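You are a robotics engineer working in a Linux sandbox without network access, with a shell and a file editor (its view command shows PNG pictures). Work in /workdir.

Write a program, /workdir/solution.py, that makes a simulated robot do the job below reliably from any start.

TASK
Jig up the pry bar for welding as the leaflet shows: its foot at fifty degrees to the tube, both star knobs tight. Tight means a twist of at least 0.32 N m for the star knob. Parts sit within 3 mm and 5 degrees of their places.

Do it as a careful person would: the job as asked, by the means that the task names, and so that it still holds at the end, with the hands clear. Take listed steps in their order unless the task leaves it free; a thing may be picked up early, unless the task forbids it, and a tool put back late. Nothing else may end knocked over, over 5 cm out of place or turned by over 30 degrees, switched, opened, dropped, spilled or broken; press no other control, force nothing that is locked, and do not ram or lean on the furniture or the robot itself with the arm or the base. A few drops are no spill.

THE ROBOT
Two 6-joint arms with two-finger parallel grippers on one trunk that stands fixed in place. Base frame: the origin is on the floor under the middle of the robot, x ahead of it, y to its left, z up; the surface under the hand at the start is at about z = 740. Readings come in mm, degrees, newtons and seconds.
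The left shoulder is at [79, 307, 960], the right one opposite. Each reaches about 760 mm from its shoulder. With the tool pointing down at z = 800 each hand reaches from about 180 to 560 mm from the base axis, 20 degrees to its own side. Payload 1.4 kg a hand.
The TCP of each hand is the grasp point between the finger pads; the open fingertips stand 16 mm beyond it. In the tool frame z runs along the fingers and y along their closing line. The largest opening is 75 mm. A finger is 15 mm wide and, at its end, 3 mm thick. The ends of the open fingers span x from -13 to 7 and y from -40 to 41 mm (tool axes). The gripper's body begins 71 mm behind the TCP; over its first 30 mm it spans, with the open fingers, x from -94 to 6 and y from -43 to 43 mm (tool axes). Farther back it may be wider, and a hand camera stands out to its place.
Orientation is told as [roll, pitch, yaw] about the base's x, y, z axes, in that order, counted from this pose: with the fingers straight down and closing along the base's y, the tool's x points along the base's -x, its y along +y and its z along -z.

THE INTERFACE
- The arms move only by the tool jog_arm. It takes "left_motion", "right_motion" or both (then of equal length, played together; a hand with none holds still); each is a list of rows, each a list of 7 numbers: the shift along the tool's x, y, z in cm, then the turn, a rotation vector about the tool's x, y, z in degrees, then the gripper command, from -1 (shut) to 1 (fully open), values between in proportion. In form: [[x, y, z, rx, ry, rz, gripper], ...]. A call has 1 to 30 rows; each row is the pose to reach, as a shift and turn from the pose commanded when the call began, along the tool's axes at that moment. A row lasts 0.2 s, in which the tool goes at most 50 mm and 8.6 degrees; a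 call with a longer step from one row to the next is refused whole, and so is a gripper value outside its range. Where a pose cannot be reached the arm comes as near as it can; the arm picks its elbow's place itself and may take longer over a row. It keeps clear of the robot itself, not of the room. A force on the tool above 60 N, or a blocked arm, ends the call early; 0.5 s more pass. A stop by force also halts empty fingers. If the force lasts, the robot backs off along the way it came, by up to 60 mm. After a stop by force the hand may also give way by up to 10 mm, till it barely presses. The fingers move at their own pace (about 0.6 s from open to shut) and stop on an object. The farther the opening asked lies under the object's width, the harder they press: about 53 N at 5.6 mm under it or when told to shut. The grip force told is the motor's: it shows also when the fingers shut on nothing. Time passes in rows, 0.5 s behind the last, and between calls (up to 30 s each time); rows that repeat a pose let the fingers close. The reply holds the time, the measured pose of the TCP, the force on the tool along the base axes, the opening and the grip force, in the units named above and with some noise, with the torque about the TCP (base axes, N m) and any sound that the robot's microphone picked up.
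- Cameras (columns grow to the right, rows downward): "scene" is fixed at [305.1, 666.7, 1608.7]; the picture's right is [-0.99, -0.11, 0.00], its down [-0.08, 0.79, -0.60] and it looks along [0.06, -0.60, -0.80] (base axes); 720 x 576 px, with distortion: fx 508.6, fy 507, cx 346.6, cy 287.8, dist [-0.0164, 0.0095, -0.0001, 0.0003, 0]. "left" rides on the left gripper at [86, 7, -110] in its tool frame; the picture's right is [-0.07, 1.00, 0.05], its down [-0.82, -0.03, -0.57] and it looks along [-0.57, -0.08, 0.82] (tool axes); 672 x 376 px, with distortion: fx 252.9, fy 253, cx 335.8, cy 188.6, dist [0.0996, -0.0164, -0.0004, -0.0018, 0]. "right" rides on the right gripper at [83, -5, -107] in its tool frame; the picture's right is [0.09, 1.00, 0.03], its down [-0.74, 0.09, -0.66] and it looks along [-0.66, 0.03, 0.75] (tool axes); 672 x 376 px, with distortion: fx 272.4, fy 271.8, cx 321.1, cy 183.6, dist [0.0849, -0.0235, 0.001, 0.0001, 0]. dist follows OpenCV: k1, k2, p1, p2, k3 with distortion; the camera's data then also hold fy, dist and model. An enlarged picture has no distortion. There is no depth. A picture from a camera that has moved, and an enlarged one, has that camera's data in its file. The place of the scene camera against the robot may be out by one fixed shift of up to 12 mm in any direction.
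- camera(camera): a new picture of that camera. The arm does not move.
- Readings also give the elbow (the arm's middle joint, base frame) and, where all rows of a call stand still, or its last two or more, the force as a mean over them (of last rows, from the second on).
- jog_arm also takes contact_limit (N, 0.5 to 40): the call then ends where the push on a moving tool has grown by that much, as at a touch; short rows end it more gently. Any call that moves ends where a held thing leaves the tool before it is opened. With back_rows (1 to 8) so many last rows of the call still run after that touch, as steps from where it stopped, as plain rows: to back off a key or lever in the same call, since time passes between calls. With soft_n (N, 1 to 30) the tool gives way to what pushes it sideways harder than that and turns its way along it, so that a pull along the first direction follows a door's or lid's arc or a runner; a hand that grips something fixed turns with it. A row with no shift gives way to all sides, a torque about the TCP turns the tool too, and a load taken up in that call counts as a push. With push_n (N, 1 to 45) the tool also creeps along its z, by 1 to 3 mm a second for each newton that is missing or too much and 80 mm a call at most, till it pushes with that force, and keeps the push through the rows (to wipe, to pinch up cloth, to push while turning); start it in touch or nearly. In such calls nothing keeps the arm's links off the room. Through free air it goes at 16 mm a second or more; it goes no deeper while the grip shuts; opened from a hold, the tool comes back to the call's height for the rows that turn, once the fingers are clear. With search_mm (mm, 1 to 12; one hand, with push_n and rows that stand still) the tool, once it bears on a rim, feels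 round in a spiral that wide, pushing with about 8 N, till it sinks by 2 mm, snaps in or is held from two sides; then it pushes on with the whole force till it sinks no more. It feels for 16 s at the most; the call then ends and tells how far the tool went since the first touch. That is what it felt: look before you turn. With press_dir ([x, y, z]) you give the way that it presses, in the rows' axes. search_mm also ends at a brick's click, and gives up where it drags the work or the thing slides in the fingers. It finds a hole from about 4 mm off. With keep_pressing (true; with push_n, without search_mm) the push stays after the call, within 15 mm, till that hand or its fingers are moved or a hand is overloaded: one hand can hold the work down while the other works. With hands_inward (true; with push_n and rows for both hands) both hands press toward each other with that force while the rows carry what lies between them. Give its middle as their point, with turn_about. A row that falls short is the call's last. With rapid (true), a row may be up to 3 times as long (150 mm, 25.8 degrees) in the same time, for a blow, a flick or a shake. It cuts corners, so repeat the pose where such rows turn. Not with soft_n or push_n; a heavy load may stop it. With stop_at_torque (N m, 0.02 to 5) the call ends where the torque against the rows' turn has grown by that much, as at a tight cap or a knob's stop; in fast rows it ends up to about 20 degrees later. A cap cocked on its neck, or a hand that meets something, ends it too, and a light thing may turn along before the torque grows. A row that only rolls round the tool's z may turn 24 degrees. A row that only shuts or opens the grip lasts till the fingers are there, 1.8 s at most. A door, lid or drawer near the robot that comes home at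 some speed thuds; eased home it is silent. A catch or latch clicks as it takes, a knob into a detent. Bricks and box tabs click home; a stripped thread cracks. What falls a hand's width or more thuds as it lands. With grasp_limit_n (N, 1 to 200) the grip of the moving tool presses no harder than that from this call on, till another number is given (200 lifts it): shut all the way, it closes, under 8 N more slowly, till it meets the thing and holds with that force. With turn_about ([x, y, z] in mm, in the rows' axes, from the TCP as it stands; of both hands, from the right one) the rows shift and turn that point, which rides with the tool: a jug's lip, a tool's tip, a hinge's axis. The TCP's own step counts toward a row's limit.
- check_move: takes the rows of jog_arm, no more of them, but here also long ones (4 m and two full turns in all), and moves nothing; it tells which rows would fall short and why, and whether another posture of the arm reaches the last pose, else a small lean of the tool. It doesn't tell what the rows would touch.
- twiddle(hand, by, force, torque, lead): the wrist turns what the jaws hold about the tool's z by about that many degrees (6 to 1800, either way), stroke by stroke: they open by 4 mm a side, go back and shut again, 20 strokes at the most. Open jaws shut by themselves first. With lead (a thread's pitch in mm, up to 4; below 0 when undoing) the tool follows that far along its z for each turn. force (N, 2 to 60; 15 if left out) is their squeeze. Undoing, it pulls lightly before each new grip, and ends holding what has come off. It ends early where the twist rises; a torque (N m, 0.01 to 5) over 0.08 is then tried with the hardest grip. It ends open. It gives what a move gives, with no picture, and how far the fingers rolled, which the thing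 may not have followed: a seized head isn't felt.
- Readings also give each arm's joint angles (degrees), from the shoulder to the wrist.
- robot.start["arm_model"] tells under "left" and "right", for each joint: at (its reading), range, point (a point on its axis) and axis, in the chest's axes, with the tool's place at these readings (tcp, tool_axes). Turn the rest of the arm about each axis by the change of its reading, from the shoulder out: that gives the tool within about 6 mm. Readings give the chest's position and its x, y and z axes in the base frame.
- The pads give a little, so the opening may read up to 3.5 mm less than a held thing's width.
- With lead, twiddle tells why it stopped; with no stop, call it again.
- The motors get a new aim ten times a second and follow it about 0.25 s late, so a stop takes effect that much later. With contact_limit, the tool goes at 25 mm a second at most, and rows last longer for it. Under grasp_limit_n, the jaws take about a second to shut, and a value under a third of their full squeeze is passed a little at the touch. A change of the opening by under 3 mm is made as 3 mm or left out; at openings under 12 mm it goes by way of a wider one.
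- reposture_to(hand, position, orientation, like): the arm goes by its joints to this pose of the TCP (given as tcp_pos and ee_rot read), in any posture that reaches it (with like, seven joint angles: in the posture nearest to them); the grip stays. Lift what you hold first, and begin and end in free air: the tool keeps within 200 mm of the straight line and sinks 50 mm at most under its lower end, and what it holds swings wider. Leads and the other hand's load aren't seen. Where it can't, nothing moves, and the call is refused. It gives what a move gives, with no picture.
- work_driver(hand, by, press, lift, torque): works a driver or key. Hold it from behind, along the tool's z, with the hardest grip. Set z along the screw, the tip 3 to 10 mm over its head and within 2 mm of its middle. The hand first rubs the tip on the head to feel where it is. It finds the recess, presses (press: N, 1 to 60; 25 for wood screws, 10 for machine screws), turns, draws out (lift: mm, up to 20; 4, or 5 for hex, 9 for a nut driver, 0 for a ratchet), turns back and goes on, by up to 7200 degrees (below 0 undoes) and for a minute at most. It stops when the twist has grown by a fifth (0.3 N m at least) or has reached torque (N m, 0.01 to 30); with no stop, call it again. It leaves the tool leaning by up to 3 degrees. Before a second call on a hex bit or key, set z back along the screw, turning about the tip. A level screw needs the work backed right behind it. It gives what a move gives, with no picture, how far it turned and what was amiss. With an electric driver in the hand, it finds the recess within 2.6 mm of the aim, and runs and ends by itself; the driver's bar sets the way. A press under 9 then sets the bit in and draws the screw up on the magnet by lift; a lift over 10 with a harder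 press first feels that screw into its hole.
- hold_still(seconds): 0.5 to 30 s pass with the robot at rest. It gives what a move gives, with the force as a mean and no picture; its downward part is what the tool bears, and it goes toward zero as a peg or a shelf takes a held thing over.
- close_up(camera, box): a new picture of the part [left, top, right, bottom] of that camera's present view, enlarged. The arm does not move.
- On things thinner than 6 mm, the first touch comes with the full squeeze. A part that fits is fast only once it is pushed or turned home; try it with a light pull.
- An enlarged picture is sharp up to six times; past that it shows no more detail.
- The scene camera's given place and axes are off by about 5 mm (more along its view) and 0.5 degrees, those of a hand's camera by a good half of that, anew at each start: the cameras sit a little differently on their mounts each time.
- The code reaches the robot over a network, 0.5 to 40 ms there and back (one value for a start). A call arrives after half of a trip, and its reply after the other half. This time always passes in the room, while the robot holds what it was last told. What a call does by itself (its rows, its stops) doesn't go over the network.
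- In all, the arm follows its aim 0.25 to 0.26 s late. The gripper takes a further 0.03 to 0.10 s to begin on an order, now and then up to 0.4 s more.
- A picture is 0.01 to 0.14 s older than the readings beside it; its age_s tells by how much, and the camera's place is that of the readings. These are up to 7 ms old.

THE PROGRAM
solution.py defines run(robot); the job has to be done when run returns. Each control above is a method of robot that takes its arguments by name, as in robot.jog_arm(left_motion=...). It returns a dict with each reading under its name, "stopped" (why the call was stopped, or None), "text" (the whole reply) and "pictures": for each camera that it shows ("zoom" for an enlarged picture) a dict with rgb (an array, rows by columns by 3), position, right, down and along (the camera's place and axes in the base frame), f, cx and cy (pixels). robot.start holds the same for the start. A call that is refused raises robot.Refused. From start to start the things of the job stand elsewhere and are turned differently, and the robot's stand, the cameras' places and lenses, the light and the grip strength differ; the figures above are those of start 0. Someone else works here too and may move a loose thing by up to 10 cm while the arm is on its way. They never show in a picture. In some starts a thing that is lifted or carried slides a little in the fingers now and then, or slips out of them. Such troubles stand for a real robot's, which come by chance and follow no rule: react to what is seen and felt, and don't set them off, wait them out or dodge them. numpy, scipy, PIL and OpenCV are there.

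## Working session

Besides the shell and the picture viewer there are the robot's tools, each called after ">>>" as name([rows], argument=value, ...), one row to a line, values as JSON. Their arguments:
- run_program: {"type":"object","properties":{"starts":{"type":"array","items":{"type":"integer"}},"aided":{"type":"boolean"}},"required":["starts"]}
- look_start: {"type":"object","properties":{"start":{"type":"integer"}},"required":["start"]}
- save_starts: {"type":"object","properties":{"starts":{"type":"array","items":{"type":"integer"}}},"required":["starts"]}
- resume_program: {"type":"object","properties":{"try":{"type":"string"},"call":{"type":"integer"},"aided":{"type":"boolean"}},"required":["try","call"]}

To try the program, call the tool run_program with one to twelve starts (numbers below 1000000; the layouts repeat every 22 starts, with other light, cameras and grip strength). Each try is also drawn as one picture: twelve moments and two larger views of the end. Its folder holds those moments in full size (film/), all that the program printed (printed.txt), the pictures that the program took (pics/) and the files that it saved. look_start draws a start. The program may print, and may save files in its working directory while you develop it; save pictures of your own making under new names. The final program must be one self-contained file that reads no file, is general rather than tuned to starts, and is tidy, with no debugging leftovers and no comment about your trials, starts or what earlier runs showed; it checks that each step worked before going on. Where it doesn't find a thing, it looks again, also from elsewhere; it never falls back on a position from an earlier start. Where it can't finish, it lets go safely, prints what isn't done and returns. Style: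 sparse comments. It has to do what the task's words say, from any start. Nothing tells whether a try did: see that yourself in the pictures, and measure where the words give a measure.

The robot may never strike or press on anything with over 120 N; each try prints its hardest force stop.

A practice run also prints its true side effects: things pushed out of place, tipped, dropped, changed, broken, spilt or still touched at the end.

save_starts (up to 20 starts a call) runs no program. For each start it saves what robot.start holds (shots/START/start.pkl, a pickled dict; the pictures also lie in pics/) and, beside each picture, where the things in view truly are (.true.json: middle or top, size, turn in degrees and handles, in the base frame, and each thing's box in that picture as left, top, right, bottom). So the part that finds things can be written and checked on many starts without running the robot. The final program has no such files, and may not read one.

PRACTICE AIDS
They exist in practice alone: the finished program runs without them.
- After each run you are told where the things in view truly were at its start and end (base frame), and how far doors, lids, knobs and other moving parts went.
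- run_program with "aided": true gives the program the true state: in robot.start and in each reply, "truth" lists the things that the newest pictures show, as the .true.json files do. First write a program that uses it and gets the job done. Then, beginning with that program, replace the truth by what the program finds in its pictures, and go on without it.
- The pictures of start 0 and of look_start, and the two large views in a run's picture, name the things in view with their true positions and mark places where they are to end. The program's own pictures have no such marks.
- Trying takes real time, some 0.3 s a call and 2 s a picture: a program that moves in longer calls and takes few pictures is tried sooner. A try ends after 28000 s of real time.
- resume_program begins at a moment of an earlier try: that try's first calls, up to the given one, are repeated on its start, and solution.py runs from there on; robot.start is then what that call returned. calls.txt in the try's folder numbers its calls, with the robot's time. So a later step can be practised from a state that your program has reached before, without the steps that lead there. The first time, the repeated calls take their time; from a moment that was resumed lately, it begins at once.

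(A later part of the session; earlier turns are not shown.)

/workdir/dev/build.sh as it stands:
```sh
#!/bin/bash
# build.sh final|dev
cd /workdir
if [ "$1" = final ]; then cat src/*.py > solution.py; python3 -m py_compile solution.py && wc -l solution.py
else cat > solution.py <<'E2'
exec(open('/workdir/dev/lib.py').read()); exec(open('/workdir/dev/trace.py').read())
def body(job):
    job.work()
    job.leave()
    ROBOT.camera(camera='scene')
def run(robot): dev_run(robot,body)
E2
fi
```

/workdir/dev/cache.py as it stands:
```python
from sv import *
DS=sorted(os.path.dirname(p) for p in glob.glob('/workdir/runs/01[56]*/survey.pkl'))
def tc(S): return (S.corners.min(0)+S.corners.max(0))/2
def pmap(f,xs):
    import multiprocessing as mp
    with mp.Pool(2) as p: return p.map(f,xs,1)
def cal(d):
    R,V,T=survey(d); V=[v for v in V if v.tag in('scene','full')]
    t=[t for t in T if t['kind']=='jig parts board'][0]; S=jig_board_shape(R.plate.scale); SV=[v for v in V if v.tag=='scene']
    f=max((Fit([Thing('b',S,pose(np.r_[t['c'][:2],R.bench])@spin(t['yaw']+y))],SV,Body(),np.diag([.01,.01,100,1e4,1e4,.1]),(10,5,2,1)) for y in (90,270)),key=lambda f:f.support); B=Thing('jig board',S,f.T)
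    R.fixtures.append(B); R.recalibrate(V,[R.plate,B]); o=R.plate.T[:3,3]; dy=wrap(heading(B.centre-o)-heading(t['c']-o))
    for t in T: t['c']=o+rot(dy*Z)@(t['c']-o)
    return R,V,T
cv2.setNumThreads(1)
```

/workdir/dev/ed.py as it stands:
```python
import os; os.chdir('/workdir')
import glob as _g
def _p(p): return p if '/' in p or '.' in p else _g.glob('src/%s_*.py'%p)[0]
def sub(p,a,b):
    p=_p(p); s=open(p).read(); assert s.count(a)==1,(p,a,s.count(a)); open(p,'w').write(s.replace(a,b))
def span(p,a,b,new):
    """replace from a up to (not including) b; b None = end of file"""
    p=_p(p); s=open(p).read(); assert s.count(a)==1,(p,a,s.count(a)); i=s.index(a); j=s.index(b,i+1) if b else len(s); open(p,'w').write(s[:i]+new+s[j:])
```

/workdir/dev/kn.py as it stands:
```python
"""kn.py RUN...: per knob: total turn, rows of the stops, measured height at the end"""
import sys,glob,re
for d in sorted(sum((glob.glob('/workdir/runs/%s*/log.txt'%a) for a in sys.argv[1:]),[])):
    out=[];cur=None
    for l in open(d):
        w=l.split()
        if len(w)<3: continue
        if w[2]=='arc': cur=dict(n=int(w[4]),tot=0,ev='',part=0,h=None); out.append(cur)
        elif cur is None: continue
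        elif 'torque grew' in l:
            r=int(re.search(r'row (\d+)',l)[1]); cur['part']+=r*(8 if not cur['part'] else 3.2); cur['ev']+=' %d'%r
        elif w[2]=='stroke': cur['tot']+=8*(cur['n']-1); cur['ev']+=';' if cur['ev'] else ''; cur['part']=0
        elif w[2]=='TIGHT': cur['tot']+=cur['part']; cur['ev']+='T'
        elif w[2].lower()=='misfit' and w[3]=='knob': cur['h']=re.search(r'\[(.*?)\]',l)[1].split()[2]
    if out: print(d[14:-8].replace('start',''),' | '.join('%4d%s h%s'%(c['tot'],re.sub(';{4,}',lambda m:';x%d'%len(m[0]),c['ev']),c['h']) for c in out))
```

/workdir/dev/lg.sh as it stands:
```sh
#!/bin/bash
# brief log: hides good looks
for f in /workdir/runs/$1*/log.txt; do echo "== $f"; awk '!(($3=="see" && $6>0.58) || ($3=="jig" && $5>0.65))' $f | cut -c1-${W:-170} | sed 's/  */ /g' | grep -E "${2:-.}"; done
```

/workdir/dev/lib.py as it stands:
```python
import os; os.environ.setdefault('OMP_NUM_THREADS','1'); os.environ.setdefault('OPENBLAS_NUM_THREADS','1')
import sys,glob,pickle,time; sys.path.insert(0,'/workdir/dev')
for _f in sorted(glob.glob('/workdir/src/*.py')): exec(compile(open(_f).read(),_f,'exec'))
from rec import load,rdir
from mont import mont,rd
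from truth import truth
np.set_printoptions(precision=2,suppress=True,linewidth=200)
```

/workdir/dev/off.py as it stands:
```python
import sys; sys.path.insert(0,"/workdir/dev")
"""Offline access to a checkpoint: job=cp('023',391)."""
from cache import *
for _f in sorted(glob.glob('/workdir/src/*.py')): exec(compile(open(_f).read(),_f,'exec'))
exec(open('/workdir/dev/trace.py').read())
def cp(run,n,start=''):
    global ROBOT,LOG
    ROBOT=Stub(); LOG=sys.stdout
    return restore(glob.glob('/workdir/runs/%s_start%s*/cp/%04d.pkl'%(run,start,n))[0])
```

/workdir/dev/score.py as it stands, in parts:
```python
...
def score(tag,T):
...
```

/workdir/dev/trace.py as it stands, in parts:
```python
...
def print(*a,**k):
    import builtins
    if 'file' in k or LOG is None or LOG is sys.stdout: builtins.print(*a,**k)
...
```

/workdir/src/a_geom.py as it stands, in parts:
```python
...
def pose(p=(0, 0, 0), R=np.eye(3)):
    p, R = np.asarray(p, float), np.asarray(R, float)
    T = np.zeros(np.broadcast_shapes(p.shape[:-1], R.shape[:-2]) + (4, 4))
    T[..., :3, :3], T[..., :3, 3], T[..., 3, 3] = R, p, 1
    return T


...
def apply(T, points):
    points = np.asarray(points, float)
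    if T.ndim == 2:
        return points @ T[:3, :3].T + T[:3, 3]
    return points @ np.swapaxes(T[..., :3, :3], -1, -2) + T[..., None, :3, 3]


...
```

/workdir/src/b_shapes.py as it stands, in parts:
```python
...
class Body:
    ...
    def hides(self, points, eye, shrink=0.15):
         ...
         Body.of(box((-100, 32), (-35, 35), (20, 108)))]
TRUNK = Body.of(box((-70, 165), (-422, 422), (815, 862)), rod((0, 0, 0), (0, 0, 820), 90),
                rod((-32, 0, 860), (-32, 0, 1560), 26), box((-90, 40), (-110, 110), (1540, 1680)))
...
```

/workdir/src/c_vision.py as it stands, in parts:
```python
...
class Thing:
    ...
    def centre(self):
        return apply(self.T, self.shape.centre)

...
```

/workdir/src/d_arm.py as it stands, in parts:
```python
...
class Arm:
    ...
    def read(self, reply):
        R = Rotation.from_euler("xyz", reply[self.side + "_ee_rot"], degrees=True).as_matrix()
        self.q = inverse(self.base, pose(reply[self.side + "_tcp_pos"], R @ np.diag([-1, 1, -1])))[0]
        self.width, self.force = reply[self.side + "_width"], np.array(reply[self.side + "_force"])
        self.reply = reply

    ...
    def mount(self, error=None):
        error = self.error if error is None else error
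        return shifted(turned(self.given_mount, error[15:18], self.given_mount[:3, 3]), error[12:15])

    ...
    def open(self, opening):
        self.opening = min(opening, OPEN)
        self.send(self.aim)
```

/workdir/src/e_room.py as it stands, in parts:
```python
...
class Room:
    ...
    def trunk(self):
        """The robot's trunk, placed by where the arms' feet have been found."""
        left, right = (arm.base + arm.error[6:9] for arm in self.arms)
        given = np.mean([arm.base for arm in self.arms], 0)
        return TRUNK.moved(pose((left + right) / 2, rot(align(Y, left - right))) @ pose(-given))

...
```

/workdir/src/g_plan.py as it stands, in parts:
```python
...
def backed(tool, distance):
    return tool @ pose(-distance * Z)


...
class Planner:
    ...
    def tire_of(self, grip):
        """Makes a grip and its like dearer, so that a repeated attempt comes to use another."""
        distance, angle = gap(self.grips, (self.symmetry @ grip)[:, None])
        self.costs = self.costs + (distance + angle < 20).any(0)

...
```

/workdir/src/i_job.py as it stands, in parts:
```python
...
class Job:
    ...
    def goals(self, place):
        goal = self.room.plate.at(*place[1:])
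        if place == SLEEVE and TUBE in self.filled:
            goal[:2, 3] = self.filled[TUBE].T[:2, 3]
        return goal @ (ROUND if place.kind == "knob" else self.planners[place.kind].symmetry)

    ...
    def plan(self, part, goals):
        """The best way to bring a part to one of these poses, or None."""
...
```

View /tmp/m.png

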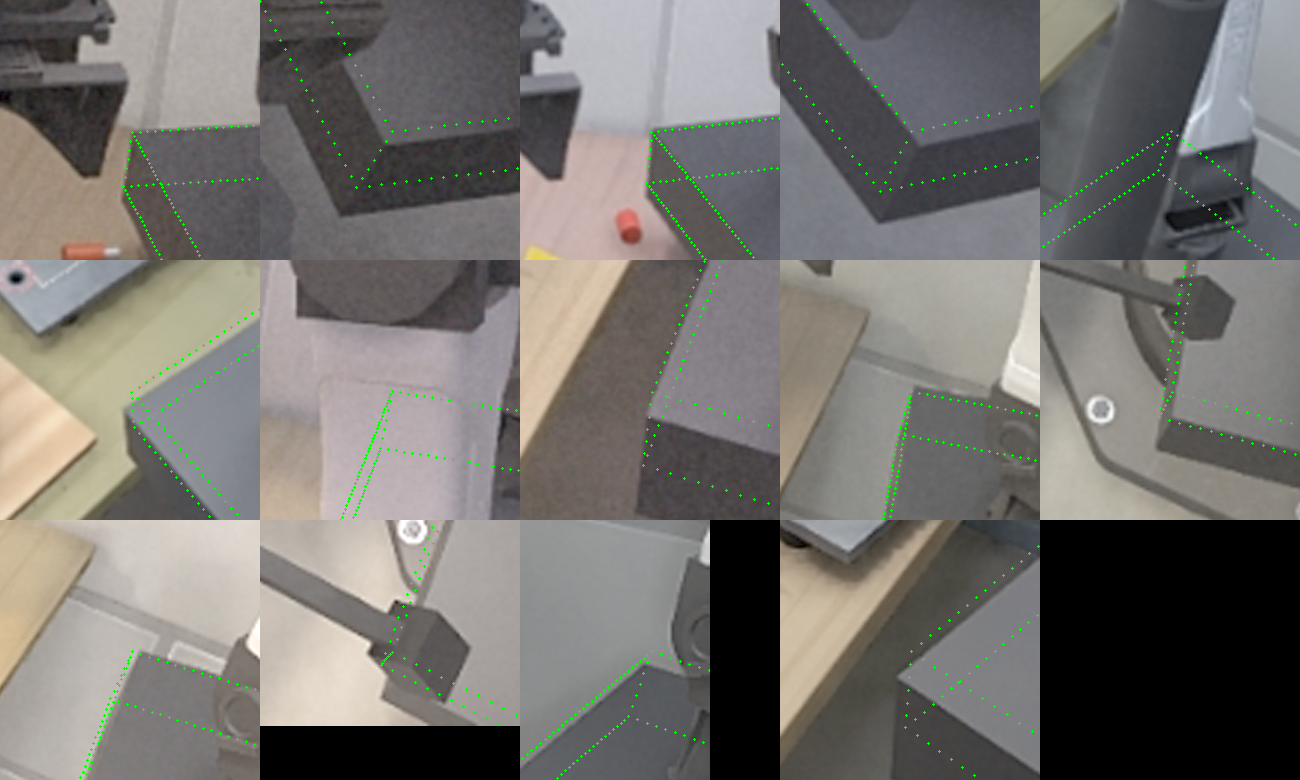

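```bash
cd /workdir; python - <<'E'
exec(open('/workdir/dev/ed.py').read())
sub('b','box((-70, 165), (-422, 422), (815, 862))','box((-70, 163), (-434, 434), (797, 860))')
E
grep "pick pin" runs/054_start172/log.txt; ls runs/054_start172/cp | head -16 | tr '\n' ' '; cd dev; cat > /tmp/t.py <<'E'
exec(open('/workdir/dev/off.py').read())
for s,n in ((150,304),(172,None)):
    ns=[int(p[-8:-4]) for p in sorted(glob.glob('/workdir/runs/054_start%d/cp/*'%s))]
    job=cp('054',n or ns[0],s); R=job.room
    pin=min((p for p in R.parts if p.kind=='pin'),key=lambda p:p.centre[0]); pl=job.planners['pin']
    for k in range(5):
        r=job.plan(pin,job.goals(PINS[0])); arm,h=r.legs[0]; t=h.pose@h.grip
        pts=apply(pin.T,pin.shape.skin)
        print(s,'%.1f %.1f'%(r.cost,h.cost),len(r.legs),[(backed(t,d)@arm.mount())[:3,3].round() for d in (40,)],[R.trunk.hides(pts,(backed(t,d)@arm.mount())[:3,3]).mean().round(2) for d in (20,45,75)]); pl.tire_of(h.grip)
E
python /tmp/t.py
```

```text
 204  273  pick pin right cost 1.4 lean 0 [ 241. -193.  774.] [-0. -0. 29.] [ 0.  0. -1.]
 246  322  pick pin right cost 1.8 lean 3 [ 262. -197.  768.] [13. -0.  6.] [-1.  0. -0.]
 306  384  pick pin right cost 3.3 lean 32 [ 146. -464.  748.] [-6. 11. 10.] [ 0.5 -0.9  0. ]
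0091.pkl 0106.pkl 0131.pkl 0145.pkl 0168.pkl 0183.pkl 0203.pkl 0218.pkl 0245.pkl 0258.pkl 0275.pkl 0305.pkl 0320.pkl 0339.pkl 0362.pkl 0376.pkl 150 17.4 9.5 2 [array([ 103., -458.,  902.])] [np.float64(0.23), np.float64(0.24), np.float64(0.24)]
150 18.7 10.7 2 [array([  99., -421.,  911.])] [np.float64(0.98), np.float64(0.93), np.float64(0.87)]
150 19.4 11.5 2 [array([ 103., -458.,  902.])] [np.float64(0.23), np.float64(0.24), np.float64(0.24)]
150 19.6 13.0 2 [array([ 132., -424.,  928.])] [np.float64(0.79), np.float64(0.64), np.float64(0.4)]
150 20.6 14.0 2 [array([ 132., -424.,  928.])] [np.float64(0.79), np.float64(0.64), np.float64(0.4)]
172 10.0 4.9 2 [array([ 113., -466.,  923.])] [np.float64(0.0), np.float64(0.0), np.float64(0.0)]
172 11.0 5.9 2 [array([ 113., -466.,  923.])] [np.float64(0.0), np.float64(0.0), np.float64(0.0)]
172 12.0 6.9 2 [array([ 113., -466.,  923.])] [np.float64(0.0), np.float64(0.0), np.float64(0.0)]
172 13.0 7.9 2 [array([ 113., -466.,  923.])] [np.float64(0.0), np.float64(0.0), np.float64(0.0)]
172 14.0 8.9 2 [array([ 113., -466.,  923.])] [np.float64(0.0), np.float64(0.0), np.float64(0.0)]
```

```bash
cd /workdir; sed -n 1,131p src/f_search.py; grep -n "STOCK\|LOOKED\|pick knob" runs/054_start201/log.txt | cut -c1-120
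```

```text
# ------------------------------------------------------------ finding things

MERIT, SUPPORT = operator.attrgetter("merit"), operator.attrgetter("support")


def best_views(views, centre, radius, cover, count=6):
    """The pictures that show a place best, each from another side."""
    spots = centre + at_height(np.vstack([circle(radius, 6), circle(radius / 2, 6)]))
    ranked, chosen = [], []
    for view in views:
        inside, ray = view.inside(view.project(spots), 6), view.eye - centre
        if inside.any():
            seen = inside & ~(cover + view.robot_body).hides(spots + 25 * unit(ray), view.eye)
            ranked.append((seen.mean() * min(view.f / norm(ray), 1.6) * min(unit(ray)[2] / 0.6, 1) ** 2, view, inside))
    for quality, view, inside in sorted(ranked, key=lambda row: -row[0]):
        shown = np.any([inside & False] + [other for earlier, other in chosen if norm(earlier.eye - view.eye) < 3], 0)
        if quality > 0.2 and (inside & ~shown).mean() > 0.2:
            chosen.append((view, inside))
    return [view for view, _ in chosen[:count]]


def plausible(shape, floor, known, centre):
    """A penalty for poses that sink into something or hang in the air."""
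    near = known.between(centre, centre + Z, shape.radius + 60)
    probes = shape.skin[distinct(shape.skin, 30, shape.radius / 2.5)]

    def penalty(poses):
        points = apply(poses, probes)
        lowest = np.minimum(points[..., 2] - floor, near.distance(points, 20)).min(1)
        return 0.02 * np.maximum(-lowest - 3, 0) + 0.005 * np.clip(lowest - 5, 0, 15)

    return penalty


def resting_poses(room, shape, spot, leeway, count):
    """Random poses near a spot, most of them lying flat on whatever is there."""
    rng = room.rng
    rests, tilts = (np.array(column) for column in zip(*shape.rests))
    R = rests[rng.choice(len(rests), count, p=tilts / tilts.sum()), :3, :3]
    R[::4], R[1::4] = rot(rng.normal(0, 300, (len(R[::4]), 3))), np.eye(3)
    R[::3] = rot(rng.normal(0, 10, (len(R[::3]), 3))) @ R[::3]
    R = rot(rng.uniform(0, 360, (count, 1)) * Z) @ R
    poses = pose(spot + rng.normal(0, leeway, (count, 3)) - R @ shape.centre, R)
    lowest = (poses[:, 2, :3] @ shape.corners.T).min(1) + poses[:, 2, 3]
    poses[1::2, 2, 3] += room.top_at(spot) - lowest[1::2]
    return poses


def match(room, kind, shape, poses, views, known):
    """The best fit of a thing that can be reached from some rough poses; its merit tells how sure it is."""
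    centres = apply(poses, [shape.centre])[:, 0]
    spot, turn = centres.mean(0), min(300 / shape.radius, 10)
    leeway = 15 + np.percentile(norm(centres - spot), 90)
    gallery = Gallery(kind, shape, spot, best_views(views, spot, shape.radius, known), known, leeway)
    penalty = plausible(shape, room.bench, known, spot)
    stages = [(70, 25, 3.5, 1.3 * turn), (35, 30, 2.5, turn), (16, 40, 1.6, 0.7 * turn), (8, 50, 1, 0.4 * turn),
              (3, 60, 0.6, 0.25 * turn)]
    poses, scores = climb(lambda tried: gallery.score(tried) - penalty(tried), poses, stages, room.rng, shape)
    things = [Thing(kind, shape, T) for T in poses]
    for thing, score in zip(things, scores):
        if score > max(0.12, 0.85 * scores[0]):
            near = best_views(views, thing.centre, shape.radius, known)
            fit = Fit([thing], near, known, slack=1.0)
            thing.T = fit.T
            inner = apply(fit.T, shape.filling[0][:100])
            sunk = ((known.distance(inner) < -2) | (inner[:, 2] < room.bench - 6)).mean()
            support = fit.found.sum() / (fit.expected.sum() + 0.6 * shape.aspects[3].mean())
            thing.merit = support + 0.4 * min(score, 0.5) - 2 * sunk - max(0.3 - thing.paint_share(near, known), 0)
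            if fit.found[[bool(view.arm) for view in near]].sum() < 0.2 * shape.aspects[3].mean():
                # Seen from one side only, a painted outline looks like the part itself.
                thing.merit *= 0.72
    return max(things, key=MERIT)


KIT = {"block": 1, "strap": 2, "saddle": 2, "pin": 3, "tube": 1, "knob": 2, "chill": 1, "foot": 1, "sleeve": 1}


class Search:
    """Looks for things in some pictures of a part of the bench."""

    def __init__(self, room, views, area=AREA):
        self.room, self.views = room, views
        low, high = at_height(area[0], room.bench - 4), at_height(area[1], room.bench + 104)
        self.evidence = Evidence(views, low, high, room.leaflet.body)
        for thing in room.things(room.leaflet):
            self.evidence.explain(thing)

    def within(self, reach, height=-9.0):
        """A test for spots that lie over or near the things known so far."""
        known, bench = self.room.standing(self.room.leaflet), self.room.bench

        def test(spots):
            near = known.distance(at_height(spots[:, :2], bench + 10), reach + 1) < reach
            return near & (np.minimum(known.distance(spots, 15), spots[:, 2] - bench) > height) if height > 0 else near

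        return test

    def proposals(self, kind, shape, reach):
        """Sets of rough poses: at blobs of the thing's colour, at dark holes, and along level edges."""
        room, evidence, wanted = self.room, self.evidence, self.within(reach)
        if kind in COLOURS:
            for spot in evidence.blobs(COLOURS[kind], shape.radius, wanted, 10):
                yield resting_poses(room, shape, spot, 3 + shape.radius / 7, int(4 * shape.radius ** 2))
        if shape.mouths:
            for spot in evidence.blobs(hollow, 14, self.within(reach, 10), 20):
                R = rot(room.rng.normal(0, 6, (2000, 3))) @ rot(room.rng.uniform(0, 360, (2000, 1)) * Z)
                yield pose(spot + room.rng.normal(0, (1.5, 1.5, 4), (2000, 3)) - R @ shape.mouths[1], R)
        rests = [T for T, tilt in shape.rests if tilt > 12] + [np.eye(4)]
        flips = turned(np.eye(4), np.array([0 * X, 180 * X, 180 * Y, 180 * Z]), shape.centre)
        for T in evidence.level_poses(shape, rests, room.bench + np.r_[-4, 45], wanted, 12, room.rng):
            yield T @ flips
        if kind not in COLOURS:
            for spot in evidence.blobs(dusky, min(shape.radius, 50), self.within(reach, 10), 8):
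                yield resting_poses(room, shape, spot, 3 + shape.radius / 7, 15000)

    def part(self, kind, reach, sure):
        """The likeliest further part of a kind, no farther than the reach from the things known."""
        room, shape = self.room, self.room.shapes[kind]
        best, known = Thing(kind, shape, room.plate.T), room.standing()
        for poses in self.proposals(kind, shape, reach):
            thing = match(room, kind, shape, poses, self.views, known)
            if 0.45 < thing.merit < 0.85:
                again = match(room, kind, shape, resting_poses(room, shape, thing.centre, 7, 6000), self.views, known)
                thing = max(thing, again, key=MERIT)
            best = max(best, thing, key=MERIT)
            if best.merit > sure:
                break
        return best

1: 100  212 LOOKED [582. 507. 766.] 40 missing ['knob']
2: 100  212 STOCK boards 2 missing ['knob']
245: 674  781  pick knob left cost 0.9 lean 14 [512. 534. 766.] [-3. -0. 22.] [ 0.3  0.  -1. ]
262: 767  929 LOOKED [198. 244. 793.] 40 missing ['knob']
263: 767  929 STOCK boards 2 missing ['knob']
265: 810  992 STOCK boards 2 missing []
267: 811  992  pick knob left cost 1.3 lean 30 [583. 506. 765.] [-5. -0. 23.] [ 0.5  0.  -0.9]
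```

```bash
cd /workdir; rm -rf runs/054_start20*/{cp,pics,looks.pkl}; head -c 200 solution.py; ls resume.txt 2>/dev/null
```

```text
exec(open('/workdir/dev/lib.py').read()); exec(open('/workdir/dev/trace.py').read())
def body(job):
    job.work()
    job.leave()
    ROBOT.camera(camera='scene')
def run(robot): dev_run(robot,body)
```

>>> run_program(starts=[150,216,205,206,207,208,209,210], aided=true)

```text
start 150: the program ran to its end; ended at 1684 s after 1262 calls; force stops 0; side effects: none; picture: runs/055_start150/film.png
truly, at the start (base frame, mm): jig plate middle [527.0, 23.0, 788.0], turned -121.0 degrees; stop pin middle [287.0, -141.0, 773.0], turned -25.0 degrees; stop pin middle [188.0, -416.0, 755.0], turned 90.0 degrees; stop pin middle [256.0, -174.0, 773.0], turned 163.0 degrees; tube saddle middle [348.0, -194.0, 772.0], turned -116.0 degrees; clamp strap middle [432.0, -307.0, 783.0], turned -119.0 degrees; tube saddle middle [432.0, -235.0, 772.0], turned -115.0 degrees; clamp strap middle [405.0, -364.0, 783.0], turned -124.0 degrees; copper chill block middle [508.0, -270.0, 765.0], turned -116.0 degrees; angle block middle [299.0, -303.0, 770.0], turned -115.0 degrees; handle tube middle [724.0, 375.0, 779.0], turned 171.0 degrees; steel sleeve middle [675.0, 258.0, 774.0], turned -171.0 degrees; forged bar foot middle [537.0, 306.0, 779.0], turned 63.0 degrees; star knob middle [708.0, 314.0, 767.0], turned -4.0 degrees; star knob middle [801.0, 253.0, 767.0], turned -131.0 degrees; jig parts board middle [362.0, -274.0, 772.0], turned -116.0 degrees
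truly, at the end (base frame, mm): jig plate middle [527.0, 23.0, 788.0], turned -121.0 degrees; stop pin middle [414.0, -96.0, 781.0], turned 23.0 degrees; stop pin middle [583.0, 211.0, 781.0], turned -176.0 degrees; stop pin middle [401.0, -7.0, 781.0], turned 170.0 degrees; tube saddle middle [551.0, 160.0, 780.0], turned -120.0 degrees; clamp strap middle [584.0, 140.0, 791.0], turned -121.0 degrees; tube saddle middle [504.0, 80.0, 780.0], turned -121.0 degrees; clamp strap middle [536.0, 60.0, 791.0], turned -121.0 degrees; angle block middle [471.0, -87.0, 779.0], turned -121.0 degrees; handle tube middle [499.0, 71.0, 797.0], turned -120.0 degrees; steel sleeve middle [471.0, 23.0, 805.0], turned -101.0 degrees; forged bar foot middle [423.0, -80.0, 794.0], turned -70.0 degrees; star knob middle [589.0, 137.0, 829.0], turned -72.0 degrees; star knob middle [541.0, 58.0, 829.0], turned 156.0 degrees; jig parts board middle [362.0, -274.0, 772.0], turned -116.0 degrees; stamping jig base middle [555.0, -458.0, 777.0], turned -136.0 degrees

start 216: the program ran to its end; ended at 1537 s after 1117 calls; force stops 0; side effects: none; picture: runs/055_start216/film.png
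truly, at the start (base frame, mm): jig plate middle [528.0, 24.0, 788.0], turned -121.0 degrees; stop pin middle [279.0, -190.0, 774.0], turned -9.0 degrees; stop pin middle [156.0, -528.0, 755.0], turned -18.0 degrees; stop pin middle [257.0, -186.0, 773.0], turned 82.0 degrees; tube saddle middle [331.0, -222.0, 772.0], turned -109.0 degrees; clamp strap middle [425.0, -326.0, 783.0], turned -117.0 degrees; tube saddle middle [418.0, -255.0, 772.0], turned -109.0 degrees; clamp strap middle [404.0, -386.0, 783.0], turned -121.0 degrees; copper chill block middle [496.0, -284.0, 765.0], turned -110.0 degrees; angle block middle [291.0, -336.0, 770.0], turned -111.0 degrees; handle tube middle [724.0, 375.0, 779.0], turned 171.0 degrees; steel sleeve middle [675.0, 258.0, 774.0], turned -171.0 degrees; forged bar foot middle [537.0, 306.0, 779.0], turned 63.0 degrees; star knob middle [708.0, 314.0, 767.0], turned -4.0 degrees; star knob middle [801.0, 253.0, 767.0], turned -131.0 degrees; jig parts board middle [351.0, -301.0, 772.0], turned -111.0 degrees
truly, at the end (base frame, mm): jig plate middle [528.0, 24.0, 788.0], turned -121.0 degrees; stop pin middle [583.0, 211.0, 781.0], turned -40.0 degrees; stop pin middle [402.0, -6.0, 781.0], turned 104.0 degrees; tube saddle middle [504.0, 80.0, 780.0], turned -121.0 degrees; clamp strap middle [537.0, 60.0, 791.0], turned -121.0 degrees; tube saddle middle [552.0, 160.0, 780.0], turned -121.0 degrees; clamp strap middle [585.0, 140.0, 791.0], turned -122.0 degrees; angle block middle [472.0, -87.0, 779.0], turned -121.0 degrees; handle tube middle [499.0, 70.0, 797.0], turned -121.0 degrees; steel sleeve middle [471.0, 22.0, 805.0], turned -1.0 degrees; forged bar foot middle [424.0, -79.0, 794.0], turned -70.0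 degrees; star knob middle [589.0, 138.0, 829.0], turned 173.0 degrees; star knob middle [541.0, 58.0, 829.0], turned 50.0 degrees; jig parts board middle [362.0, -283.0, 772.0], turned -106.0 degrees

start 205: the program ran to its end; ended at 1447 s after 1086 calls; force stops 0; side effects: none; picture: runs/055_start205/film.png
truly, at the start (base frame, mm): jig plate middle [541.0, 54.0, 779.0], turned -94.0 degrees; stop pin middle [517.0, -158.0, 750.0], turned 171.0 degrees; stop pin middle [679.0, -383.0, 761.0], turned 89.0 degrees; stop pin middle [419.0, -132.0, 749.0], turned -165.0 degrees; tube saddle middle [476.0, -211.0, 764.0], turned 82.0 degrees; clamp strap middle [577.0, -287.0, 775.0], turned -98.0 degrees; tube saddle middle [559.0, -223.0, 764.0], turned 82.0 degrees; clamp strap middle [577.0, -366.0, 754.0], turned -155.0 degrees; copper chill block middle [632.0, -234.0, 758.0], turned 29.0 degrees; angle block middle [406.0, -390.0, 756.0], turned -20.0 degrees; handle tube middle [541.0, 456.0, 772.0], turned 164.0 degrees; steel sleeve middle [530.0, 395.0, 767.0], turned 125.0 degrees; forged bar foot middle [516.0, 318.0, 772.0], turned 101.0 degrees; star knob middle [577.0, 386.0, 761.0], turned 119.0 degrees; star knob middle [658.0, 332.0, 761.0], turned -6.0 degrees; jig parts board middle [508.0, -277.0, 765.0], turned -98.0 degrees
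truly, at the end (base frame, mm): jig plate middle [541.0, 54.0, 779.0], turned -94.0 degrees; stop pin middle [510.0, 227.0, 773.0], turned 163.0 degrees; stop pin middle [452.0, -21.0, 773.0], turned 19.0 degrees; stop pin middle [498.0, -88.0, 773.0], turned 170.0 degrees; tube saddle middle [499.0, 90.0, 772.0], turned 86.0 degrees; clamp strap middle [533.0, 87.0, 782.0], turned -95.0 degrees; tube saddle middle [505.0, 173.0, 772.0], turned 86.0 degrees; clamp strap middle [539.0, 171.0, 782.0], turned -94.0 degrees; copper chill block middle [494.0, 29.0, 766.0], turned -26.0 degrees; angle block middle [541.0, -57.0, 771.0], turned -94.0 degrees; handle tube middle [498.0, 78.0, 788.0], turned -94.0 degrees; steel sleeve middle [495.0, 28.0, 794.0], turned -88.0 degrees; forged bar foot middle [499.0, -70.0, 785.0], turned -45.0 degrees; star knob middle [544.0, 171.0, 816.0], turned -8.0 degrees; star knob middle [538.0, 87.0, 816.0], turned 156.0 degrees; jig parts board middle [508.0, -277.0, 765.0], turned -98.0 degrees

start 206: the program ran to its end; ended at 1706 s after 1216 calls; force stops 0; side effects: none; picture: runs/055_start206/film.png
truly, at the start (base frame, mm): jig plate middle [460.0, -6.0, 784.0], turned -99.0 degrees; stop pin middle [252.0, -235.0, 765.0], turned 118.0 degrees; stop pin middle [303.0, -165.0, 753.0], turned 170.0 degrees; stop pin middle [456.0, -488.0, 753.0], turned 169.0 degrees; tube saddle middle [374.0, -260.0, 769.0], turned -109.0 degrees; clamp strap middle [471.0, -349.0, 779.0], turned -104.0 degrees; tube saddle middle [458.0, -281.0, 769.0], turned 76.0 degrees; clamp strap middle [456.0, -410.0, 779.0], turned -104.0 degrees; copper chill block middle [533.0, -300.0, 763.0], turned -72.0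 degrees; angle block middle [313.0, -438.0, 763.0], turned -26.0 degrees; handle tube middle [577.0, 362.0, 778.0], turned 170.0 degrees; steel sleeve middle [565.0, 289.0, 772.0], turned 159.0 degrees; forged bar foot middle [400.0, 280.0, 777.0], turned 53.0 degrees; star knob middle [635.0, 251.0, 766.0], turned -22.0 degrees; star knob middle [703.0, 259.0, 766.0], turned -138.0 degrees; jig parts board middle [401.0, -331.0, 769.0], turned -104.0 degrees
truly, at the end (base frame, mm): jig plate middle [460.0, -6.0, 784.0], turned -99.0 degrees; stop pin middle [362.0, -77.0, 778.0], turned 154.0 degrees; stop pin middle [441.0, 175.0, 778.0], turned -45.0 degrees; stop pin middle [405.0, -149.0, 778.0], turned 66.0 degrees; tube saddle middle [432.0, 120.0, 777.0], turned -98.0 degrees; clamp strap middle [468.0, 115.0, 787.0], turned -99.0 degrees; tube saddle middle [420.0, 34.0, 777.0], turned 82.0 degrees; clamp strap middle [455.0, 29.0, 787.0], turned -99.0 degrees; angle block middle [451.0, -121.0, 776.0], turned -99.0 degrees; handle tube middle [419.0, 23.0, 793.0], turned -98.0 degrees; steel sleeve middle [412.0, -28.0, 800.0], turned 107.0 degrees; forged bar foot middle [409.0, -132.0, 790.0], turned -48.0 degrees; star knob middle [473.0, 114.0, 822.0], turned -129.0 degrees; star knob middle [460.0, 28.0, 822.0], turned 42.0 degrees

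start 207: the program ran to its end; ended at 1412 s after 1033 calls; force stops 0; side effects: none; picture: runs/055_start207/film.png
truly, at the start (base frame, mm): jig plate middle [517.0, 119.0, 771.0], turned -89.0 degrees; stop pin middle [424.0, -126.0, 752.0], turned 26.0 degrees; stop pin middle [483.0, -119.0, 752.0], turned 115.0 degrees; stop pin middle [524.0, -126.0, 752.0], turned -140.0 degrees; tube saddle middle [469.0, -192.0, 755.0], turned 95.0 degrees; clamp strap middle [608.0, -282.0, 752.0], turned -27.0 degrees; tube saddle middle [555.0, -185.0, 755.0], turned -79.0 degrees; clamp strap middle [565.0, -325.0, 767.0], turned -177.0 degrees; copper chill block middle [632.0, -178.0, 749.0], turned -72.0 degrees; angle block middle [344.0, -311.0, 746.0], turned 99.0 degrees; handle tube middle [518.0, 531.0, 765.0], turned 167.0 degrees; steel sleeve middle [582.0, 395.0, 759.0], turned 96.0 degrees; forged bar foot middle [429.0, 397.0, 764.0], turned -3.0 degrees; star knob middle [564.0, 431.0, 753.0], turned 37.0 degrees; star knob middle [648.0, 435.0, 753.0], turned -87.0 degrees; bar parts board middle [522.0, 452.0, 743.0], turned -98.0 degrees
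truly, at the end (base frame, mm): jig plate middle [517.0, 119.0, 771.0], turned -89.0 degrees; stop pin middle [467.0, 294.0, 765.0], turned -159.0 degrees; stop pin middle [432.0, 33.0, 765.0], turned 3.0 degrees; stop pin middle [487.0, -31.0, 765.0], turned 63.0 degrees; tube saddle middle [470.0, 152.0, 763.0], turned 90.0 degrees; clamp strap middle [504.0, 239.0, 774.0], turned -89.0 degrees; tube saddle middle [468.0, 239.0, 763.0], turned -90.0 degrees; clamp strap middle [505.0, 153.0, 774.0], turned -89.0 degrees; copper chill block middle [471.0, 89.0, 757.0], turned -111.0 degrees; angle block middle [527.0, 4.0, 762.0], turned -89.0 degrees; handle tube middle [470.0, 141.0, 779.0], turned -89.0 degrees; steel sleeve middle [471.0, 89.0, 786.0], turned -82.0 degrees; forged bar foot middle [487.0, -13.0, 777.0], turned -39.0 degrees; star knob middle [509.0, 240.0, 809.0], turned 123.0 degrees; star knob middle [510.0, 153.0, 809.0], turned 144.0 degrees; jig parts board middle [518.0, -251.0, 756.0], turned -85.0 degrees

start 208: the program ran to its end; ended at 1267 s after 1001 calls; force stops 0; side effects: none; picture: runs/055_start208/film.png
truly, at the start (base frame, mm): jig plate middle [525.0, 102.0, 788.0], turned -74.0 degrees; stop pin middle [554.0, -112.0, 769.0], turned -104.0 degrees; stop pin middle [469.0, -279.0, 774.0], turned -169.0 degrees; stop pin middle [504.0, -137.0, 769.0], turned -129.0 degrees; tube saddle middle [394.0, -163.0, 767.0], turned 2.0 degrees; clamp strap middle [649.0, -204.0, 783.0], turned -63.0 degrees; tube saddle middle [594.0, -161.0, 772.0], turned 117.0 degrees; clamp strap middle [677.0, -261.0, 783.0], turned -63.0 degrees; copper chill block middle [664.0, -126.0, 766.0], turned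 -157.0 degrees; angle block middle [441.0, -379.0, 763.0], turned -46.0 degrees; handle tube middle [366.0, 471.0, 781.0], turned 179.0 degrees; steel sleeve middle [417.0, 358.0, 776.0], turned 30.0 degrees; forged bar foot middle [292.0, 310.0, 780.0], turned 79.0 degrees; star knob middle [452.0, 391.0, 769.0], turned -89.0 degrees; star knob middle [523.0, 421.0, 769.0], turned -166.0 degrees; bar parts board middle [406.0, 400.0, 759.0], turned -74.0 degrees
truly, at the end (base frame, mm): jig plate middle [525.0, 102.0, 788.0], turned -74.0 degrees; stop pin middle [535.0, -51.0, 782.0], turned -110.0 degrees; stop pin middle [432.0, 260.0, 782.0], turned 164.0 degrees; stop pin middle [466.0, -4.0, 782.0], turned -111.0 degrees; tube saddle middle [447.0, 206.0, 780.0], turned -74.0 degrees; clamp strap middle [506.0, 132.0, 791.0], turned -74.0 degrees; tube saddle middle [471.0, 122.0, 780.0], turned 106.0 degrees; clamp strap middle [481.0, 216.0, 791.0], turned -75.0 degrees; copper chill block middle [489.0, 62.0, 774.0], turned 173.0 degrees; angle block middle [565.0, -7.0, 779.0], turned -74.0 degrees; handle tube middle [474.0, 112.0, 797.0], turned -74.0 degrees; steel sleeve middle [488.0, 62.0, 804.0], turned 45.0 degrees; forged bar foot middle [530.0, -34.0, 794.0], turned -26.0 degrees; star knob middle [486.0, 217.0, 826.0], turned -51.0 degrees; star knob middle [510.0, 133.0, 826.0], turned -179.0 degrees; bar parts board middle [406.0, 400.0, 759.0], turned -74.0 degrees

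start 209: the program ran to its end; ended at 1335 s after 1006 calls; force stops 0; side effects: none; picture: runs/055_start209/film.png
truly, at the start (base frame, mm): jig plate middle [466.0, 38.0, 781.0], turned 94.0 degrees; stop pin middle [257.0, -133.0, 761.0], turned -6.0 degrees; stop pin middle [563.0, -404.0, 748.0], turned -99.0 degrees; stop pin middle [251.0, -260.0, 779.0], turned -88.0 degrees; tube saddle middle [229.0, -353.0, 758.0], turned 105.0 degrees; clamp strap middle [536.0, -323.0, 758.0], turned -124.0 degrees; tube saddle middle [476.0, -236.0, 764.0], turned 66.0 degrees; clamp strap middle [451.0, -367.0, 775.0], turned -114.0 degrees; copper chill block middle [549.0, -268.0, 758.0], turned 50.0 degrees; angle block middle [312.0, -399.0, 759.0], turned -4.0 degrees; handle tube middle [510.0, 422.0, 773.0], turned 1.0 degrees; steel sleeve middle [536.0, 353.0, 768.0], turned 162.0 degrees; forged bar foot middle [373.0, 316.0, 773.0], turned 137.0 degrees; star knob middle [570.0, 322.0, 761.0], turned -107.0 degrees; star knob middle [628.0, 322.0, 761.0], turned -1.0 degrees; jig parts board middle [409.0, -277.0, 765.0], turned -114.0 degrees
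truly, at the end (base frame, mm): jig plate middle [465.0, 38.0, 781.0], turned 94.0 degrees; stop pin middle [526.0, -140.0, 776.0], turned -108.0 degrees; stop pin middle [488.0, 195.0, 774.0], turned -163.0 degrees; stop pin middle [548.0, 132.0, 774.0], turned -61.0 degrees; tube saddle middle [516.0, 7.0, 773.0], turned 94.0 degrees; clamp strap middle [479.0, 5.0, 784.0], turned 96.0 degrees; tube saddle middle [522.0, -82.0, 774.0], turned 94.0 degrees; clamp strap middle [485.0, -85.0, 785.0], turned 94.0 degrees; angle block middle [448.0, 156.0, 772.0], turned 94.0 degrees; handle tube middle [515.0, 18.0, 790.0], turned 94.0 degrees; steel sleeve middle [511.0, 71.0, 797.0], turned 154.0 degrees; forged bar foot middle [490.0, 177.0, 787.0], turned 144.0 degrees; star knob middle [474.0, 4.0, 821.0], turned -113.0 degrees; star knob middle [480.0, -86.0, 821.0], turned -114.0 degrees; jig parts board middle [408.0, -277.0, 765.0], turned -113.0 degrees

start 210: the program ran to its end; ended at 1320 s after 923 calls; force stops 0; side effects: none; picture: runs/055_start210/film.png
truly, at the start (base frame, mm): jig plate middle [403.0, 225.0, 780.0], turned -89.0 degrees; stop pin middle [286.0, -116.0, 761.0], turned 56.0 degrees; stop pin middle [342.0, -221.0, 761.0], turned 180.0 degrees; stop pin middle [594.0, -162.0, 761.0], turned 97.0 degrees; tube saddle middle [288.0, -236.0, 759.0], turned 179.0 degrees; clamp strap middle [270.0, 537.0, 775.0], turned 97.0 degrees; tube saddle middle [307.0, 477.0, 765.0], turned 5.0 degrees; clamp strap middle [263.0, 600.0, 775.0], turned 97.0 degrees; copper chill block middle [229.0, 468.0, 758.0], turned 140.0 degrees; angle block middle [378.0, 600.0, 764.0], turned 97.0 degrees; handle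 tube middle [512.0, -114.0, 774.0], turned 94.0 degrees; steel sleeve middle [396.0, -197.0, 768.0], turned 28.0 degrees; forged bar foot middle [394.0, -66.0, 773.0], turned 9.0 degrees; star knob middle [445.0, -199.0, 762.0], turned 76.0 degrees; star knob middle [448.0, -255.0, 762.0], turned 159.0 degrees; jig parts board middle [343.0, 545.0, 765.0], turned 97.0 degrees
truly, at the end (base frame, mm): jig plate middle [404.0, 225.0, 780.0], turned -89.0 degrees; stop pin middle [354.0, 403.0, 774.0], turned 60.0 degrees; stop pin middle [318.0, 139.0, 774.0], turned -147.0 degrees; stop pin middle [372.0, 74.0, 774.0], turned 101.0 degrees; tube saddle middle [357.0, 259.0, 773.0], turned -89.0 degrees; clamp strap middle [392.0, 259.0, 783.0], turned -89.0 degrees; tube saddle middle [356.0, 347.0, 772.0], turned 91.0 degrees; clamp strap middle [392.0, 347.0, 783.0], turned -90.0 degrees; copper chill block middle [358.0, 196.0, 766.0], turned -97.0 degrees; angle block middle [414.0, 109.0, 772.0], turned -89.0 degrees; handle tube middle [357.0, 249.0, 789.0], turned -89.0 degrees; steel sleeve middle [359.0, 196.0, 796.0], turned 76.0 degrees; forged bar foot middle [372.0, 92.0, 786.0], turned -39.0 degrees; star knob middle [396.0, 347.0, 819.0], turned 89.0 degrees; star knob middle [397.0, 259.0, 819.0], turned 154.0 degrees; bar parts board middle [460.0, -134.0, 752.0], turned -173.0 degrees
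```

```bash
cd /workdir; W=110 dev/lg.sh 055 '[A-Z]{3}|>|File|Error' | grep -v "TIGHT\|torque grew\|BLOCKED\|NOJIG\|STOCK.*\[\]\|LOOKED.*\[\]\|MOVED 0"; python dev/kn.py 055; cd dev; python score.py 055
```

```text
== /workdir/runs/055_start150/log.txt
 519 593 TROUBLE the sleeve lies otherwise than it seemed
 527 598 TROUBLE the sleeve lies otherwise than it seemed
 531 602 TROUBLE the sleeve has turned in the fingers
 531 602 PUT ASIDE
 935 1059 TROUBLE no knob can be brought to its place
 958 1102 TROUBLE no knob can be brought to its place
1262 1683 END cpu 238 mem 375 14 2
== /workdir/runs/055_start205/log.txt
1086 1446 END cpu 211 mem 358 14 2
== /workdir/runs/055_start206/log.txt
 108 204 > r stopped in row 8 (right hand): the held thing left the tool; the commanded pose is now the me
 109 206 TROUBLE the saddle is not where it was
 230 348 TROUBLE something keeps the fingers from the saddle
 393 533 MISFIT pin 2.1 mm 6.9 deg [ 0.8 1.9 -0.2] E[0.7 2.3 0.5] t7/0
 436 589 TROUBLE something keeps the fingers from the pin
 724 888 > l heard: thud | stopped in row 5 (left hand): the held thing left the tool; the commanded pose 
 725 890 TROUBLE the foot is not where it was
1216 1706 END cpu 259 mem 339 14 2
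== /workdir/runs/055_start207/log.txt
 832 957 TROUBLE the knob is not where it was
1033 1412 END cpu 214 mem 431 14 2
== /workdir/runs/055_start208/log.txt
 815 875 MISFIT knob 2.3 mm 0.6 deg [-1.1 0.7 -1.8] E[-1.2 0.2 -1.6] t1/0
1001 1267 END cpu 197 mem 331 14 2
== /workdir/runs/055_start209/log.txt
 426 507 TROUBLE the tube has turned in the fingers
 430 511 TROUBLE the tube has turned in the fingers
1004 1328 PLATE MOVED 1.1 mm 0.19 deg
1006 1334 END cpu 200 mem 301 14 2
== /workdir/runs/055_start210/log.txt
 105 214 LOOKED [644. 636. 753.] 40 missing ['chill']
 105 214 STOCK boards 2 missing ['chill']
 227 339 TROUBLE no chill is to be seen
 528 710 MISFIT sleeve 1.4 mm 5.0 deg [ 1.5 -0.8 1.2] E[ 1.2 -1.4 1.3] t5/0
 923 1319 END cpu 273 mem 369 14 2
== /workdir/runs/055_start216/log.txt
 362 484 TROUBLE the block lies otherwise than it seemed
 602 712 TROUBLE the strap is not where it was
 794 942 TROUBLE no knob can be brought to its place
 818 985 TROUBLE no knob can be brought to its place
1117 1536 END cpu 281 mem 351 14 2
055_150 2752 7 10T 2 3T h-0.5 | 2764 8 9T 2 4T h-0.6
055_205 2851 10 15T 2 4T h-0.4 | 2792 8 10T 2 3T h-0.1
055_206 2736 4 12T 2 4T h-0.4 | 2700 3 9T 2 4T h-0.6
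055_207 2454 9 13T 2 4T h-0.1 | 2425 8 11T 2 4T h-0.4
055_208 2115 10 15T 2 4T h-1.2 | 2089 10 11T 2 4T h1.4
055_209 2566 16 13T 2 4T h-0.4 | 2504 8 12T 2 4T h-0.
055_210 2382 16 13T 2 4T h-0.2 | 2404 18 11T 3 4T h0.1
055_216 2739 6 10T 2 4T h-0.4 | 2739 7 8T 2 3T h-0.7
55_150 14 max 2.5 tilt 1 tu -1.5,0.8,-0.4/1 sl -1.8,1.7,0.3/0 fo 0.1,-1.2,-0.2/1 st 0.6/0 0.4/0 kz 0.1 0.1
55_205 14 max 1.6 tilt 0 tu 1.4,0.1,0.3/0 sl 1.2,1.0,-0.2/0 fo -0.8,0.0,0.2/-1 st 0.3/-1 0.8/0 kz -0.1 -0.1
55_206 13 max 2.0 tilt 0 tu 0.2,1.2,-0.1/1 sl -0.3,2.0,0.2/0 fo 1.1,0.6,-0.1/1 st 0.4/0 0.4/0 kz -0.4 -0.4
55_207 14 max 0.8 tilt 0 tu 0.2,0.0,-0.8/0 sl 0.2,0.0,-0.5/0 fo 0.3,0.4,0.2/0 st 0.6/0 0.6/0 kz -0.1 -0.1
55_208 14 max 1.0 tilt 0 tu -0.5,-0.1,0.2/0 sl -0.8,-0.4,0.4/0 fo -0.2,-0.1,0.2/-2 st 0.3/0 0.6/-1 kz -0.3 -0.3
55_209 14 max 1.1 tilt 0 tu -0.1,-0.1,-0.4/0 sl -0.7,0.1,-0.4/0 fo -0.1,-0.8,-0.4/0 st 0.8/2 0.7/0 kz 0.2 0.2
55_210 14 max 1.8 tilt 0 tu -0.9,0.4,-0.2/0 sl -0.4,1.7,-0.0/0 fo -0.1,-0.3,-0.2/0 st 0.7/0 0.6/-1 kz 0.2 0.2
55_216 14 max 2.0 tilt 0 tu -0.4,1.1,-0.4/0 sl -0.6,1.9,0.3/0 fo -0.6,-0.7,-0.2/1 st 0.5/0 0.3/-1 kz 0.1 0.1
```

```bash
cd /workdir; dev/build.sh final; awk 'length>126' solution.py | wc -l; grep -c "truth\|/workdir\|pickle\|exec(" solution.py; python -m pyflakes solution.py 2>&1 | head; cp solution.py backup/solution_056.py; rm -rf runs/05[345]_*/{cp,pics,looks.pkl}
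cat > dev/sc.py <<'E'
"""sc.py < lines 'TAG <the reply's end truth>' : feeds score.py"""
import sys,re,subprocess
N={'stop pin':'pin','tube saddle':'saddle','clamp strap':'strap','copper chill block':'chill','angle block':'block','handle tube':'tube','steel sleeve':'sleeve','forged bar foot':'foot','star knob':'knob','jig plate':'plate'}
E
rm dev/sc.py
```

```text
2866 solution.py
0
0
python3.13: No module named pyflakes
```

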